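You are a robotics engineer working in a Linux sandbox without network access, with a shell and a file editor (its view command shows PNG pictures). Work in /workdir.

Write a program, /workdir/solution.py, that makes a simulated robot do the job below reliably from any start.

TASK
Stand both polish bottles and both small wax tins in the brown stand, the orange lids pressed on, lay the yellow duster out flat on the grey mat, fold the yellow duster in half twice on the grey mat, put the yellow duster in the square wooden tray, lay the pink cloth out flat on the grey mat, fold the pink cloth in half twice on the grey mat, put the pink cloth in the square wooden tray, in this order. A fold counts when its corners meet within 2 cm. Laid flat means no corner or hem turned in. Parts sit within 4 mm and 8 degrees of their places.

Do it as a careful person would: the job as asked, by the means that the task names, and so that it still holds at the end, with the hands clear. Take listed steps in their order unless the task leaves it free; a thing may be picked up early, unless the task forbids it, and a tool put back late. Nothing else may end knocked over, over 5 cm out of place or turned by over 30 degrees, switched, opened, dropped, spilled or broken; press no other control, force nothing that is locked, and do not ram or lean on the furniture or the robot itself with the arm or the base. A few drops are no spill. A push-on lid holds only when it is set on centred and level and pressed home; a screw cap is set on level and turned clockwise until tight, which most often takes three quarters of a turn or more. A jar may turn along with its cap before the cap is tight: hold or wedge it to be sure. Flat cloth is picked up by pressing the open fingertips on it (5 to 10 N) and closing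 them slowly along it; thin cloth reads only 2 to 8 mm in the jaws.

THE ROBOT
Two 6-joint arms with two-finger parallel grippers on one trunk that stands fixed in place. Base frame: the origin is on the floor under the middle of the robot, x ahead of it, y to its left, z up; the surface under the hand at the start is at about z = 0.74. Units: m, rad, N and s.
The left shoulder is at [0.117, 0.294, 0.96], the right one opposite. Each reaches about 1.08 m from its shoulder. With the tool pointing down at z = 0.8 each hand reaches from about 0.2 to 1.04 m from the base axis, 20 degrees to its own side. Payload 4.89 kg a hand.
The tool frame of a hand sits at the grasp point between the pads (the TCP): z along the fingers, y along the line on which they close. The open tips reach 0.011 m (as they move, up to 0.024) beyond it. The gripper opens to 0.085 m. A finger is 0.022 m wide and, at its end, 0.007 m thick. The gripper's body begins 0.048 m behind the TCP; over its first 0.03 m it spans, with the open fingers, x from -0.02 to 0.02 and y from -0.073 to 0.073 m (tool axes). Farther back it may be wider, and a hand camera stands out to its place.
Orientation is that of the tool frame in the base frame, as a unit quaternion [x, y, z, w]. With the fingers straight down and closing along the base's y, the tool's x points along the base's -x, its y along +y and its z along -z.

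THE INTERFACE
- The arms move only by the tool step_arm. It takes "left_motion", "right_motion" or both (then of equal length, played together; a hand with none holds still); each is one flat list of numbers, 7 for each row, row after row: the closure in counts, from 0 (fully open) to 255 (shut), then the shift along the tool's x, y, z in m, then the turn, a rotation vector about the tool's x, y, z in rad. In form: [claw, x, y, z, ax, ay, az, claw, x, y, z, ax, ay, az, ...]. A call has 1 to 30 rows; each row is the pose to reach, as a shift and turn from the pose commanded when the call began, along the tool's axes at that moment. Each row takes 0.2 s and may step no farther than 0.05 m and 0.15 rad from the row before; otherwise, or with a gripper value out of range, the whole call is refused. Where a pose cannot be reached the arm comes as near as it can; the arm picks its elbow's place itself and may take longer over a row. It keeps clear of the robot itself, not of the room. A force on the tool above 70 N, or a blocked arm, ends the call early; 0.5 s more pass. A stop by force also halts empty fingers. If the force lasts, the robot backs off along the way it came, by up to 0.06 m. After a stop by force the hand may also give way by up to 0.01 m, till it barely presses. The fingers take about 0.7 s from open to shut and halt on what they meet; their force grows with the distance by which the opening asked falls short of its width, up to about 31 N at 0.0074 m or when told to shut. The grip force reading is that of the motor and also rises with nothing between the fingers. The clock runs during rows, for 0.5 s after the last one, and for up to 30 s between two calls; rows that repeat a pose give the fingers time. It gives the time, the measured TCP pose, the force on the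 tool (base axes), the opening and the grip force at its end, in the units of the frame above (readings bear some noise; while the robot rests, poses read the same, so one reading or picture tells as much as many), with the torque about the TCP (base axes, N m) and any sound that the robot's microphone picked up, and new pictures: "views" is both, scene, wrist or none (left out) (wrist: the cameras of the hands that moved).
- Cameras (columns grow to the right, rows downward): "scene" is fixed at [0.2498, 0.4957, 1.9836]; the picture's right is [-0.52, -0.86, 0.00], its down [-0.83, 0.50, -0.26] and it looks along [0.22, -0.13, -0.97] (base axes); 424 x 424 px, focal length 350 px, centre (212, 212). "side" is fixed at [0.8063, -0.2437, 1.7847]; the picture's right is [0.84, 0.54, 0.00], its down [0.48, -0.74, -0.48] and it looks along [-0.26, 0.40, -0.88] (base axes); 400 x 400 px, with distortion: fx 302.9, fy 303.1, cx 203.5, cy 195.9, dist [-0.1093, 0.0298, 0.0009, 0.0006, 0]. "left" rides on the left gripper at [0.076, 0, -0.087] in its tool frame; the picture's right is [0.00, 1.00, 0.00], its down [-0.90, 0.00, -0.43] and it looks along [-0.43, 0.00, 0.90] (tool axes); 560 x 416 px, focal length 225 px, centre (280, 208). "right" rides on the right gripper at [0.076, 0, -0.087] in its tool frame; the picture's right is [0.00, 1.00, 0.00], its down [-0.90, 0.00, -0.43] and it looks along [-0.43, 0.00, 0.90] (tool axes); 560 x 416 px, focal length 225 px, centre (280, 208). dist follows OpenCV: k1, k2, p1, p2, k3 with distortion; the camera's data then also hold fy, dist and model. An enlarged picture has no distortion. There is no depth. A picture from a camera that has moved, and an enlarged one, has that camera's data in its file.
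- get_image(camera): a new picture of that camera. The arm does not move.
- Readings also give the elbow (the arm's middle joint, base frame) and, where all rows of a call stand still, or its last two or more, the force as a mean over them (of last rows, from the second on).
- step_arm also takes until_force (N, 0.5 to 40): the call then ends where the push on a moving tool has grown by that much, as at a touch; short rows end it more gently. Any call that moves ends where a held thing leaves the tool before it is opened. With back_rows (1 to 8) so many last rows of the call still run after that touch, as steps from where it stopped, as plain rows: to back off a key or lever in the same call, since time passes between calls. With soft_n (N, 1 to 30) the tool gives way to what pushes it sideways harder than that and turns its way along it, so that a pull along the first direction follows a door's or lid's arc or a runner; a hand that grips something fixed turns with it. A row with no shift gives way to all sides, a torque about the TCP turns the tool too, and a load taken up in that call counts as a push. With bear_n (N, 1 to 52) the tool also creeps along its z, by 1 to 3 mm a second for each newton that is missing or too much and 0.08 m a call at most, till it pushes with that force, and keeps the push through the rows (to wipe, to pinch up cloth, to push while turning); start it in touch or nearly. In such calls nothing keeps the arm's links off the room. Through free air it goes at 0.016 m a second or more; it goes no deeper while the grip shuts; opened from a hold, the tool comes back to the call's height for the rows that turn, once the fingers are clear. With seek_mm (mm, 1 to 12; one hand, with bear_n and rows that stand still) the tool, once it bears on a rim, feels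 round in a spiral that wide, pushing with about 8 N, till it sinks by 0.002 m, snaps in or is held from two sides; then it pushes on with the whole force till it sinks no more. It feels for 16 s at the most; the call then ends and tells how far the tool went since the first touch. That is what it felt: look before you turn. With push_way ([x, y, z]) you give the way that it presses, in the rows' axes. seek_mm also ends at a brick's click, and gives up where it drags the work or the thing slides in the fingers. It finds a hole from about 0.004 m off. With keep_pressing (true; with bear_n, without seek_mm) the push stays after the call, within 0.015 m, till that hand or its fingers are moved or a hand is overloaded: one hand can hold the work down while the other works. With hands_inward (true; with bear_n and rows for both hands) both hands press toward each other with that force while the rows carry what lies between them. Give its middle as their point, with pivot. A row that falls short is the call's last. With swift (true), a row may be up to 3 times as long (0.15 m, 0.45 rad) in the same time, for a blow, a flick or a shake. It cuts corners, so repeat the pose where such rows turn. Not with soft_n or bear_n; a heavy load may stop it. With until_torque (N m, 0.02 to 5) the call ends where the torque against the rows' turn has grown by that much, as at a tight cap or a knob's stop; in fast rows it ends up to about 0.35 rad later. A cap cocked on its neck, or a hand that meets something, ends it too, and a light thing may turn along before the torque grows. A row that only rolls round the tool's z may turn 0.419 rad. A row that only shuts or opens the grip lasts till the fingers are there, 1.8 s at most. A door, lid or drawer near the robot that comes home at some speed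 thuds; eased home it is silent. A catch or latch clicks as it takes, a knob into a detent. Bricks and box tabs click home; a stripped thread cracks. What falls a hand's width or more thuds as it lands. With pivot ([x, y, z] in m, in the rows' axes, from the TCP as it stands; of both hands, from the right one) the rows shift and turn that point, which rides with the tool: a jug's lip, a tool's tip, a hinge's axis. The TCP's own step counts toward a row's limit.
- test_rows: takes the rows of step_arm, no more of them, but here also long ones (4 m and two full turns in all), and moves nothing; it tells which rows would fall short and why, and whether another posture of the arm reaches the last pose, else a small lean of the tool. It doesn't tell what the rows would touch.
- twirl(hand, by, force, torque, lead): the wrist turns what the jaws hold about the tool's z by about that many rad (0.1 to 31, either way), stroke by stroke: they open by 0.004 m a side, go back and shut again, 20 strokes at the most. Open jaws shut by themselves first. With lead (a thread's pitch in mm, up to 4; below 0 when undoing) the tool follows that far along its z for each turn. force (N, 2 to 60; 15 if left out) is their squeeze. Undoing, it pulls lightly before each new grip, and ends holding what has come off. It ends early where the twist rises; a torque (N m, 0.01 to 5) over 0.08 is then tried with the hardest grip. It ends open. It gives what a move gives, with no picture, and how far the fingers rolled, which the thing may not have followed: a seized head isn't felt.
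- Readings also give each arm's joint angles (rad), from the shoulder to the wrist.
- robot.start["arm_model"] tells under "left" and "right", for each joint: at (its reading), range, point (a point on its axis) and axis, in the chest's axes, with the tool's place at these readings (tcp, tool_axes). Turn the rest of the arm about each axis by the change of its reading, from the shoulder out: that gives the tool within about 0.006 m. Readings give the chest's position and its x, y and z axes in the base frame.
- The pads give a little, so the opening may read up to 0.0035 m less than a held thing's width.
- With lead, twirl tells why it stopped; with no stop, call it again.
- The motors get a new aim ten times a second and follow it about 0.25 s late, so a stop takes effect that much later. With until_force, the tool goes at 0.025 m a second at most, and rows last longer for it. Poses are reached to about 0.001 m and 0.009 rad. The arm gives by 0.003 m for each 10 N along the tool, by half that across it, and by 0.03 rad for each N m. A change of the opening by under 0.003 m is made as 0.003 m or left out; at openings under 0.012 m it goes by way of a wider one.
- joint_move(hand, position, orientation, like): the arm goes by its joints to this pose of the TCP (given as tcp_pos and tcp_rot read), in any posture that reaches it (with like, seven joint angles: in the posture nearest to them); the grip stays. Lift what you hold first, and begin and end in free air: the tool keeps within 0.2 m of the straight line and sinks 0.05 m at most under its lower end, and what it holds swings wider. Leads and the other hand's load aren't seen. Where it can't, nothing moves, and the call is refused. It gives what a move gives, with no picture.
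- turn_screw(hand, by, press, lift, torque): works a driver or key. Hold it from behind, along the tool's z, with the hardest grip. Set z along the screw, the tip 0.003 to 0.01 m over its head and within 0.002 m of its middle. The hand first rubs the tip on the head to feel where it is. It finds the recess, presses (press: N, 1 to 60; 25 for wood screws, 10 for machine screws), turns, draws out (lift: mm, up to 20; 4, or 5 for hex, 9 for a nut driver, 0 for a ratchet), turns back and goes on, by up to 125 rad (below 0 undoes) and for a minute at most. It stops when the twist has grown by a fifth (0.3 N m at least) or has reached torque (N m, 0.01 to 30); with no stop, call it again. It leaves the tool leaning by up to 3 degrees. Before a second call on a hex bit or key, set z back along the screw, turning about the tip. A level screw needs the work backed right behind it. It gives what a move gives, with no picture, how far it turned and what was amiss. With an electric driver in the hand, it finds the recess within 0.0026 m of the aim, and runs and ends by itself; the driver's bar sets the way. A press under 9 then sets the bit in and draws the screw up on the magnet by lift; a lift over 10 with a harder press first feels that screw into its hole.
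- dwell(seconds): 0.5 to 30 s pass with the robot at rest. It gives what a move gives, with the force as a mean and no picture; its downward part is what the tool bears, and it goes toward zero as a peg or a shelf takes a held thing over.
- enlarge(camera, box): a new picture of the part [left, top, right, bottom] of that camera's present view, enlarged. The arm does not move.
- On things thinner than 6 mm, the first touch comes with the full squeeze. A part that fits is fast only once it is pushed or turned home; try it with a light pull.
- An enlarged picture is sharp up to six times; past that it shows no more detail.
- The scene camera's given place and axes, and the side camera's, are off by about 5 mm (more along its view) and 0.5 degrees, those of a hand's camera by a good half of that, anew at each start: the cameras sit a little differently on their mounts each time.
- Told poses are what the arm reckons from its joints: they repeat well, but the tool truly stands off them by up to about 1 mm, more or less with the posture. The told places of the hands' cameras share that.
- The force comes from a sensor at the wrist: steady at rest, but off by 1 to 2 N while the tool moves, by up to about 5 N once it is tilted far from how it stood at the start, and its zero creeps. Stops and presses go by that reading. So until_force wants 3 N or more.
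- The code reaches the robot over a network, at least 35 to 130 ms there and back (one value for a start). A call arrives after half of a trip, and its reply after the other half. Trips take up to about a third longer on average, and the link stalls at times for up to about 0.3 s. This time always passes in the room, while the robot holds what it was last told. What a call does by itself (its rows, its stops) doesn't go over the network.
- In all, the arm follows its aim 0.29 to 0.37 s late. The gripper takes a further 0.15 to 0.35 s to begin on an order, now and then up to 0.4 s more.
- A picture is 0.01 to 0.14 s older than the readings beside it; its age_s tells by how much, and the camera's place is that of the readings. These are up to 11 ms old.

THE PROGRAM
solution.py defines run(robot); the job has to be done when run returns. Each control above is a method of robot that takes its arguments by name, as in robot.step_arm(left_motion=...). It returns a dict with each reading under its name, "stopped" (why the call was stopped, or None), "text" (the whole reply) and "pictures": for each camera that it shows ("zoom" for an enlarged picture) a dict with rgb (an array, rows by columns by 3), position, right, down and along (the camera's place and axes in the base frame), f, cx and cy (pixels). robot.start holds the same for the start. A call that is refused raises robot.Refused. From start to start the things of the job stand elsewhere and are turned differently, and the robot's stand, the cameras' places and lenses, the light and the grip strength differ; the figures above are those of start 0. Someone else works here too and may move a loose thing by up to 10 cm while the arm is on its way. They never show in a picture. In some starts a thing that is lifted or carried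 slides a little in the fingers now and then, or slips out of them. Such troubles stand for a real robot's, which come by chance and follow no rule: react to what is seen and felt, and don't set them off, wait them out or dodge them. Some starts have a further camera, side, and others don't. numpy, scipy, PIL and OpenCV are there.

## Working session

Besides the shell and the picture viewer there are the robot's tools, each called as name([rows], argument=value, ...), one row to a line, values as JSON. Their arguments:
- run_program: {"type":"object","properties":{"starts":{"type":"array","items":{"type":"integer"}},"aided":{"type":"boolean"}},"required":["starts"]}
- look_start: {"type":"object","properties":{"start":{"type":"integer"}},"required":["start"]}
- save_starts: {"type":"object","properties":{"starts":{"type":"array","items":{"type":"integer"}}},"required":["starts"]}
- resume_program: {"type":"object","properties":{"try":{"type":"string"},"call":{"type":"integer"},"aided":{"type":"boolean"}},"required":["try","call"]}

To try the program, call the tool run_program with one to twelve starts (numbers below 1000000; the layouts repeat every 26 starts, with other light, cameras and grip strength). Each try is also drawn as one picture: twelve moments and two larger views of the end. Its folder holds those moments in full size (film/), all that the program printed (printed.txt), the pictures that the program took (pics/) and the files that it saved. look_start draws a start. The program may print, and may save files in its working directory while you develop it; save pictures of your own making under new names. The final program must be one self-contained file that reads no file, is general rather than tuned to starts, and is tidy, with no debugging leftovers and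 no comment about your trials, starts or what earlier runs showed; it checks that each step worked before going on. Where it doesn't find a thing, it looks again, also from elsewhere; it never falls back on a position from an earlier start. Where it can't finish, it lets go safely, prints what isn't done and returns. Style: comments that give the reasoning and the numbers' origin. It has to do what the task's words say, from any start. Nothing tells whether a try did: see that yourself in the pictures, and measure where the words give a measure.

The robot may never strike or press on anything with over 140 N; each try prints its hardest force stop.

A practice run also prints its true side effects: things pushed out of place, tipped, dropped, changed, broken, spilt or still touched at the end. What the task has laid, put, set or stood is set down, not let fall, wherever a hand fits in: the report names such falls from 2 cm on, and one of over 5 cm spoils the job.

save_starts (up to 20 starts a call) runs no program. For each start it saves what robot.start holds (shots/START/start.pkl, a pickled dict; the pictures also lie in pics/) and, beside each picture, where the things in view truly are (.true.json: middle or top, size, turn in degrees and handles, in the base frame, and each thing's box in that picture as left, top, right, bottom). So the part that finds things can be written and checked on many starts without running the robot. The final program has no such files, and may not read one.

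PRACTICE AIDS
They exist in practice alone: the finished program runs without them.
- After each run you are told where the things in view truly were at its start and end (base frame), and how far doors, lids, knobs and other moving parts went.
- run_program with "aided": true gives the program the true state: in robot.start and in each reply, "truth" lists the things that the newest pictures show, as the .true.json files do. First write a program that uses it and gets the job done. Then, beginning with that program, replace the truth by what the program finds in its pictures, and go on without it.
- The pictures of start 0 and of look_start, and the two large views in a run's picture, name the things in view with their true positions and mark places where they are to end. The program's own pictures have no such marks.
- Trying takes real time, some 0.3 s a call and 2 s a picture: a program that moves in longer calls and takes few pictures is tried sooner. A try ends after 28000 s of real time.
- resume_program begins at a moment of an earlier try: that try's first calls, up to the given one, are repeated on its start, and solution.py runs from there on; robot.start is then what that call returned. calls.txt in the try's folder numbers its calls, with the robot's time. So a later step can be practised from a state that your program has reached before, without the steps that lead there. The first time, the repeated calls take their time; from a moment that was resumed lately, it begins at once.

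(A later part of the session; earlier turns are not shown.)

```bash
cd /workdir; cat src/40_parts.py
```

```text
# ---------------------------------------------------------------------------------------------
# Bottles, tins and lids. They stand on the right of the bench, so this is the right hand's work.
# ---------------------------------------------------------------------------------------------
@dataclass(frozen=True)
class Kind:
    """A round thing, with its measures as taken from pictures."""
    name: str
    width: float
    height: float
    disc: float     # radius of its top face
    edge: tuple     # weights of log R, G, B that are higher on that face than round it
    hold: float     # the fingertips grip this far above its foot

    def colour(self, red, blue, light):
        """Its top face by log colour ratios; the limits lie midway to the other colours in view."""
        if self is BOTTLE:
            return (red > 0.55) & (blue > -0.3 * red)
        if self is TIN:
            return (red > -0.05) & (red < 0.31) & (blue < -0.3) & (light > -0.2)
        return (red > 0.33) & (blue < -0.3 * red) & (light > -0.5)


BOTTLE = Kind('bottle', 0.034, 0.087, 0.0095, (0, -1, 0), 0.033)
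TIN = Kind('tin', 0.047, 0.036, 0.0232, (0.5, 0.5, 0), 0.022)
LID = Kind('lid', 0.051, 0.0135, 0.0253, (1, 0, 0), 0.003)

STAND_HALF = np.array([0.126, 0.033])
STAND_Z = TABLE_Z + 0.030
HOLES = ((BOTTLE, -0.0996), (BOTTLE, -0.0416), (TIN, 0.022), (TIN, 0.091))    # along the stand
HOLE_PLAY = 0.001       # a hole's radius exceeds its part's by this much
# The height of a part's foot once it is in place, as felt on setting it down.
SEAT = {BOTTLE: TABLE_Z + 0.014, TIN: TABLE_Z + 0.014, LID: TABLE_Z + 0.040}
JOBS = [(kind, hole) for hole, (kind, _) in enumerate(HOLES)] + [(LID, 2), (LID, 3)]


def find_discs(view, grey, kind, z, grid):
    """Middles of round patches of the kind's colour and size on the level z, best first."""
    patch = grid.draw(view, kind.colour(*view.chroma(grey)) * view.free(), z)
    n = int((kind.disc + 0.012) / grid.cell)
    radius = grid.cell * np.hypot(*np.mgrid[-n:n + 1, -n:n + 1])
    inside, ring = radius < kind.disc - 0.002, (radius > kind.disc + 0.004) & (radius < n * grid.cell)
    score = cv2.filter2D(patch, -1, inside / inside.sum() - ring / ring.sum())
    found = []
    while True:
        _, best, _, cell = cv2.minMaxLoc(score)
        if best < 0.6:
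            return found
        found.append(grid.xy(cell))
        cv2.circle(score, cell, n, 0, -1)


def fit_rim(view, centre, z, radius, edge, search=0.004):
    """The middle of a round edge near centre, half of which at least has to show."""
    image = cv2.GaussianBlur(np.log(view.rgb.astype(np.float32) + 10) @ np.float32(edge), (0, 0), 1.0)
    rays = way(np.linspace(0, 2 * np.pi, 72, endpoint=False)).T
    for reach in (search, 0.002):
        radii = radius + np.arange(-reach, reach, 0.0001)
        points = centre + rays[:, None] * radii[:, None]
        pixels = view.pixel(np.dstack([points, np.full(points.shape[:2], z)])).astype(np.float32)
        profile = cv2.remap(image, pixels, None, cv2.INTER_LINEAR, borderMode=cv2.BORDER_REPLICATE)
        fall = cv2.GaussianBlur(-np.gradient(profile, axis=1), (9, 1), 2)
        rim = points[np.arange(len(rays)), fall.argmax(axis=1)]
        fit = least_squares(lambda c: np.linalg.norm(rim - c[:2], axis=1) - c[2], np.r_[centre, radius],
                            loss='cauchy', f_scale=0.0003)
        centre, radius = fit.x[:2], fit.x[2]
    if np.mean(np.abs(fit.fun) < 0.0005) < 0.5:
        raise Trouble('a rim could not be made out')
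    return centre


def find_stand(view, grey, near):
    """The stand's middle and the direction from its small holes to its large ones."""
    grid = Grid(near, 0.27, 0.002)
    red, blue, light = view.chroma(grey)
    brown = grid.draw(view, (red > 0.08) * (blue > -0.45) * (light < 0.1) * view.free(), STAND_Z)
    return find_box(grid, brown, STAND_HALF, 0.01)


class Parts:
    hand = RIGHT

    def __init__(self, rig, tray):
        self.rig, self.tray = rig, tray
        self.grey = rig.grey[self.hand]
        self.area = rig.mat + [-0.16, -0.39]    # the bench's front right quarter
        self.stand, self.along = self.area + [0.14, 0], None
        self.filled = [None] * len(HOLES)       # what shows on top in each hole
        self.snapped = set()                    # holes whose lid was heard to snap on
        self.fast = set()                       # holes whose lid has been pressed and felt to be home
        self.loose = {}
        self.tried = []                         # places where a part was last gone for

    def run(self, rounds=24):
        """Works through the jobs, each time doing the first that the pictures show to be open."""
        for _ in range(rounds):
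            try:
                self.check_stand()
                job = next((job for job in JOBS if not self.done(*job)), None)
                note('job', self.rig.state['time'], job and (job[0].name, job[1]), [k and k.name for k in self.filled])  # dev
                if job is None:
                    return
                kind, hole = job
                if self.filled[hole] is LID:
                    self.press_lid(hole)
                else:
                    self.fetch(kind, hole)
            except Trouble as trouble:
                note('TROUBLE', trouble)  # dev
                self.let_go()
        raise Trouble('the stand is not filled')

    def done(self, kind, hole):
        if kind is LID:
            return self.filled[hole] is LID and hole in self.fast
        return self.filled[hole] is not None

    # ----- seeing

    def hole(self, index):
        return self.stand + HOLES[index][1] * self.along

    def on_stand(self, xy):
        d = xy - self.stand
        return bool(np.all(np.abs([d @ self.along, d @ across(self.along)]) < STAND_HALF + 0.01))

    def check_stand(self):
        """Finds the stand from straight above and sees what stands in each of its holes."""
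        rig, centre = self.rig, self.stand
        for shift in ((0, 0), (0, 0), (-0.1, 0), (0.1, 0), (0, 0.15), (0, 0)):
            centre = self.stand + shift
            rig.travel({self.hand: rig.vantage(self.hand, centre, 0.40, np.pi / 2)}, JAW, hold=2)
            view = rig.look_at(self.hand, centre, 0.17, STAND_Z)
            self.stand, self.along = find_stand(view, self.grey, centre) or (self.stand, None)
            if self.along is not None and dist(self.stand, centre) < 0.025:
                break
        else:
            raise Trouble('the stand was not found')
        for index, (part, _) in enumerate(HOLES):
            self.filled[index] = None
            for kind in (part, LID) if part is TIN else (part,):
                tops = find_discs(view, self.grey, kind, SEAT[kind] + kind.height, Grid(self.hole(index), 0.05, 0.001))
                note('  hole', index, kind.name, [xy - self.hole(index) for xy in tops])  # dev
                if any(dist(xy, self.hole(index)) < 0.007 for xy in tops):
                    self.filled[index] = kind
        self.fast &= {index for index, kind in enumerate(self.filled) if kind is LID}

    def find_loose(self, wanted):
        """Maps the loose parts, from further places till one of the wanted kind shows."""
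        rig = self.rig
        self.loose = {kind: [] for kind in SEAT}
        for shift in ((0, 0), (-0.06, -0.12), (-0.05, 0.15), (0.12, -0.1), (0.15, 0.25), (0.3, 0), (0, 0.4)):
            centre = self.area + shift
            rig.travel({self.hand: rig.vantage(self.hand, centre, 0.42, heading(self.hand, centre))}, hold=2)
            view = rig.look_at(self.hand, centre, 0.26)
            for kind, found in self.loose.items():
                for xy in find_discs(view, self.grey, kind, TABLE_Z + kind.height, Grid(centre, 0.3, 0.002)):
                    new = all(dist(xy, old) > 0.025 for old in found)
                    # The tray's wood has the colour of the wax, and its corners pass for discs.
                    if new and rig.on_bench(xy) and not self.on_stand(xy) and not self.tray.holds(xy, -0.01):
                        found.append(xy)
            note('loose', {k.name: v for k, v in self.loose.items()})  # dev
            if self.loose[wanted]:
                return self.loose[wanted]
        raise Trouble('no %s was found' % wanted.name)

    def over_head(self, centre, z, height, yaw):
        """The pose with the camera straight over centre, where an error in z shifts nothing."""
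        return within_reach(self.hand, pose(centre + CAMERA_AT[0] * way(yaw), z + height + CAMERA_AT[2], yaw))

    def spot(self, kind, near, z):
        """The middle of a part's top by its colour, from where the hand stands."""
        view = self.rig.look_at(self.hand, near, 0.045, z)
        found = find_discs(view, self.grey, kind, z, Grid(near, 0.06, 0.001))
        if not found:
            raise Trouble('the %s is not where it was' % kind.name)
        return view, min(found, key=lambda xy: dist(xy, near))

    def measure(self, kind, near, z):
        """The same by its rim, to a fraction of a millimetre."""
        view, xy = self.spot(kind, near, z)
        return fit_rim(view, xy, z, kind.disc, kind.edge)

    def obstacles(self):
        """(place, radius, top) of all that stands in this part of the bench."""
        things = [(xy, kind.width / 2, TABLE_Z + kind.height) for kind, found in self.loose.items() for xy in found]
        things += [(self.stand + s * self.along, STAND_HALF[1] + 0.005, STAND_Z) for s in np.linspace(-0.1, 0.1, 9)]
        return things + [(self.hole(index), kind.width / 2, SEAT[kind] + kind.height)
                         for index, kind in enumerate(self.filled) if kind]

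    def room(self, kind, xy, yaw, spread):
        """For the hand with this part at each xy and yaw: the level gap between each of its
        members and each obstacle, and the height of the part's foot at which one passes the other."""
        grip = kind.hold + tip_reach(kind.width)
        # Part, fingertips, knuckles, camera: offset ahead, offset aside, radius, underside over the foot.
        members = np.array([(0, 0, kind.width / 2, 0), (-0.08, 0, 0.035, grip + 0.06)]
                           + [(0, s * (kind.width / 2 + spread), 0.011, kind.hold) for s in (-1, 1)]
                           + [(0, s * 0.055, 0.018, grip + 0.015) for s in (-1, 1)])
        things = np.array([(*place, radius, top) for place, radius, top in self.obstacles()])
        ahead = way(np.atleast_1d(yaw))
        places = (np.reshape(xy, (-1, 1, 2)) + members[:, :1] * ahead.T[:, None]
                  + members[:, 1:2] * across(ahead).T[:, None])
        gaps = np.linalg.norm(places[:, :, None] - things[:, :2], axis=-1) - members[:, 2:3] - things[:, 2]
        return gaps, things[:, 3] - members[:, 3:]

    # ----- handling

    def grip_turn(self, kind, xy):
        """The turn of the hand that keeps it clearest of the neighbours."""
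        yaws = heading(self.hand, xy) + np.linspace(-1.8, 1.8, 37)
        gaps, passes = self.room(kind, xy, yaws, 0.012)
        room = np.where(passes > TABLE_Z, gaps, 1)[:, 1:].min(axis=(1, 2))
        return yaws[np.argmax(np.minimum(room, 0.02) - 0.002 * np.abs(yaws - np.pi / 2))]

    def pick(self, kind, xy):
        """Grips the part and returns its place, and that of its foot in the tool's axes."""
        rig, hand = self.rig, self.hand
        top = TABLE_Z + kind.height
        self.loose[kind] = [place for place in self.loose[kind] if dist(place, xy) > 0.02]
        yaw = self.grip_turn(kind, xy)
        rig.travel({hand: self.over_head(xy, top, 0.24 - kind.height * 0.8, yaw)}, floor=0.89, hold=2)
        xy = self.measure(kind, xy, top)
        rig.move({hand: [at_height(pose(xy, 0, yaw), rig.pose(hand)[2]), pose(xy, top + 0.035, yaw)]},
                 kind.width + 0.016, hold=2)
        # One more look just before the fingers go down, since someone may have moved it meanwhile.
        if dist(self.spot(kind, xy, top)[1], xy) > 0.007:
            raise Trouble('the %s has been moved' % kind.name)
        if rig.move({hand: pose(xy, TABLE_Z + kind.hold + tip_reach(kind.width), yaw)}, step=0.005, until_force=6):
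            raise Trouble('the fingers met something on the way down')
        rig.set_gap([hand], kind.width - 0.012, hold=1)
        self.check_grip(kind)
        foot = (np.r_[xy, TABLE_Z] - rig.pose(hand)[:3]) @ rig.axes(hand)
        return xy, foot * [1, 0, 1]     # the jaws have centred it

    def check_grip(self, kind):
        if not -0.005 < self.rig.gap(self.hand) - kind.width < 0.002:
            raise Trouble('the %s is not in the fingers' % kind.name)

    def holding(self, foot, xy, z, yaw):
        """The pose that has the held part's foot at xy and z."""
        q = pose(xy, z, yaw)
        return q - np.r_[frames(q)[0] @ foot, 0, 0, 0]

    def carry(self, kind, foot, goal, yaw):
        """Takes the held part over the goal, round tall things. It keeps 14 mm above the bench, as a
        bottle that drops from much higher falls over, and 22 mm above things, in case it slides."""
        here = self.rig.pose(self.hand)
        best = (np.inf, None)
        for via in Grid((here[:2] + goal) / 2, 0.135, 0.03).points().reshape(-1, 2):
            line = np.vstack([np.linspace(here[:2], via, 25), np.linspace(via, goal, 25)])
            run = np.r_[0, np.cumsum(np.linalg.norm(np.diff(line, axis=0), axis=1))]
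            yaws = np.interp(run, [0, 0.7 * run[-1] + 1e-6], [here[3], yaw])
            gaps, passes = self.room(kind, line, yaws, 0.004)
            needed = np.where(gaps < 0.008, passes + 0.022, TABLE_Z + 0.014).max(axis=(1, 2))
            heights = (needed - 2 * np.abs(run[:, None] - run)).max(axis=1)     # ramps, not steps
            cost = np.sum((heights[1:] - TABLE_Z) * np.diff(run))
            if cost < best[0] and self.rig.on_bench(via):
                best = (cost, np.column_stack([line, heights, yaws]))
        path = [self.holding(foot, p[:2], p[2], p[3]) for p in best[1]]
        self.rig.move({self.hand: thin_out(path, 0.018)}, step=0.025, hold=1)
        self.check_grip(kind)

    def fetch(self, kind, hole):
        rig, hand = self.rig, self.hand
        yaw = bearing(self.along)   # the jaws close across the stand, where nothing is beside them
        rim = SEAT[TIN] + TIN.height if kind is LID else STAND_Z
        rig.travel({hand: self.over_head(self.hole(hole), rim, 0.2, yaw)}, floor=0.88, hold=2)
        if kind is LID:
            goal = self.measure(TIN, self.hole(hole), rim)
        else:
            goal = fit_rim(rig.look_at(hand, self.hole(hole), 0.04, rim), self.hole(hole), rim,
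                           kind.width / 2 + HOLE_PLAY, (-0.33, -0.33, -0.33), 0.006)
        self.tried.append(min(self.find_loose(kind),
                              key=lambda xy: dist(xy, goal) + sum(dist(xy, old) < 0.01 for old in self.tried)))
        origin, foot = self.pick(kind, self.tried[-1])
        self.dbg(kind, foot, 'picked')  # dev
        picked_yaw, snaps = rig.pose(hand)[3], rig.snaps
        self.carry(kind, foot, goal, yaw)
        self.dbg(kind, foot, 'over')  # dev
        if not self.seat(kind, self.holding(foot, goal, SEAT[kind], yaw)):
            # It has shifted in the fingers, or the stand has; set it down and begin afresh.
            self.carry(kind, foot, origin, picked_yaw)
            rig.move({hand: self.holding(foot, origin, TABLE_Z - 0.01, picked_yaw)}, step=0.003, until_force=4)
        self.let_go()
        if rig.snaps > snaps:
            self.snapped.add(hole)

    def seat(self, kind, home):
        """Lowers the held part till it is home, feeling round if it lands on the rim."""
        rig, hand = self.rig, self.hand
        touched = rig.move({hand: raised(home, -0.006)}, step=0.002, until_force=4)
        self.check_grip(kind)
        note('  touch', bool(touched), rig.pose(hand)[2] - home[2])  # dev
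        if touched and kind is LID:
            # A lid goes on with about 10 N; the fingers would slide on it at twice that.
            rig.move({hand: rig.pose(hand)}, hold=8, bear_n=12)
            note('  pressed', rig.pose(hand)[2] - home[2])  # dev
        if touched and rig.pose(hand)[2] > home[2] + 0.005:
            rig.move({hand: rig.pose(hand)}, hold=4, bear_n=12 if kind is LID else 8, seek_mm=5)
            note('  sought', rig.pose(hand)[:3] - home[:3])  # dev
        if touched and rig.pose(hand)[2] < home[2] + 0.005:
            return True
        rig.move({hand: at_height(rig.pose(hand), home[2] + 0.045)}, step=0.02)
        return False

    def press_lid(self, hole):
        """Presses a lid with both fingertips. It is home once it lies low and has snapped, or
        has taken more than the 30 N that a push fit needs at most."""
        rig, hand = self.rig, self.hand
        top, yaw, gap = SEAT[LID] + LID.height, bearing(self.along), 0.025
        rig.travel({hand: self.over_head(self.hole(hole), top, 0.18, yaw)}, gap, floor=0.88, hold=2)
        home = pose(self.measure(LID, self.hole(hole), top), top + tip_reach(gap), yaw)
        rig.move({hand: [at_height(home, rig.pose(hand)[2]), raised(home, 0.02)]})
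        if rig.move({hand: raised(home, -0.006)}, step=0.002, until_force=4):
            snaps = rig.snaps
            for force in (20, 32, 42):
                rig.move({hand: rig.pose(hand)}, hold=10, bear_n=force)
                note('  lid', rig.pose(hand)[2] - home[2], rig.force(hand), rig.snaps)  # dev
                if rig.snaps > snaps or hole in self.snapped:
                    break
            if rig.pose(hand)[2] < home[2] + 0.002:
                self.fast.add(hole)
        rig.withdraw([hand], 0.07)

    def let_go(self):
        """Opens just enough to be clear of what is between the fingers and leaves straight up."""
        rig, hand = self.rig, self.hand
        if rig.pose(hand)[2] < 0.88:
            rig.set_gap([hand], min(JAW, max(rig.gap(hand) + 0.014, rig.opening[hand] + 0.026)))
            rig.withdraw([hand], 0.89 - rig.pose(hand)[2])

    def dbg(self, kind, foot, tag):  # dev
        rig = self.rig  # dev
        rig.look(self.hand, [190, 170, 370, 416])  # dev
        for t in rig.truth or []:  # dev
            if 'centre' in t and 'size' in t and abs(t['size'][2] - kind.height) < 0.002:  # dev
                d = (np.array(t['centre']) - rig.pose(self.hand)[:3]) @ rig.axes(self.hand) - foot + [0, 0, kind.height / 2]  # dev
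                if np.linalg.norm(d) < 0.04: note('  inhand', tag, d * 1000, t['tilt'], rig.gap(self.hand))  # dev
```

```bash
cd /workdir; ls; wc -l src/*; sed -n 150,175p src/40_parts.py; cat build.sh dev.sh
```

```text
__pycache__
build.sh
dev.sh
exp
log.txt
old
over_p00.pkl
pics
runs
shots
solution.py
src
start0
tmp
    74 src/00_head.py
   172 src/10_arms.py
   186 src/20_camera.py
   276 src/30_rig.py
   339 src/40_parts.py
   304 src/50_scan.py
   325 src/55_hands.py
   706 src/60_cloth.py
    44 src/90_run.py
  2426 total
        """Maps the loose parts, from further places till one of the wanted kind shows."""
        rig = self.rig
        self.loose = {kind: [] for kind in SEAT}
        for shift in ((0, 0), (-0.06, -0.12), (-0.05, 0.15), (0.12, -0.1), (0.15, 0.25), (0.3, 0), (0, 0.4)):
            centre = self.area + shift
            rig.travel({self.hand: rig.vantage(self.hand, centre, 0.42, heading(self.hand, centre))}, hold=2)
            view = rig.look_at(self.hand, centre, 0.26)
            for kind, found in self.loose.items():
                for xy in find_discs(view, self.grey, kind, TABLE_Z + kind.height, Grid(centre, 0.3, 0.002)):
                    new = all(dist(xy, old) > 0.025 for old in found)
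                    # The tray's wood has the colour of the wax, and its corners pass for discs.
                    if new and rig.on_bench(xy) and not self.on_stand(xy) and not self.tray.holds(xy, -0.01):
                        found.append(xy)
            note('loose', {k.name: v for k, v in self.loose.items()})  # dev
            if self.loose[wanted]:
                return self.loose[wanted]
        raise Trouble('no %s was found' % wanted.name)

    def over_head(self, centre, z, height, yaw):
        """The pose with the camera straight over centre, where an error in z shifts nothing."""
        return within_reach(self.hand, pose(centre + CAMERA_AT[0] * way(yaw), z + height + CAMERA_AT[2], yaw))

    def spot(self, kind, near, z):
        """The middle of a part's top by its colour, from where the hand stands."""
        view = self.rig.look_at(self.hand, near, 0.045, z)
        found = find_discs(view, self.grey, kind, z, Grid(near, 0.06, 0.001))
#!/bin/bash
# ./build.sh exp/x.py : dev build with that main;  ./build.sh dev : real main with logs;  ./build.sh final
cd /workdir
case "$1" in
 final) cat src/*.py | grep -v '# dev$' | python3 -c "
import sys,re
s=sys.stdin.read(); s=re.sub(r'\n{4,}','\n\n\n',s); print(s.rstrip())" > solution.py ;;
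 dev) cat src/*.py > solution.py ;;
 *) cat src/*.py "$@" > solution.py ;;
esac
python3 -m py_compile solution.py && cp solution.py tmp/sol.py
#!/bin/bash
# ./dev.sh "noparts=1, limit=1800"
cd /workdir; echo "V.update($1)" > tmp/v.py; ./build.sh tmp/v.py
```

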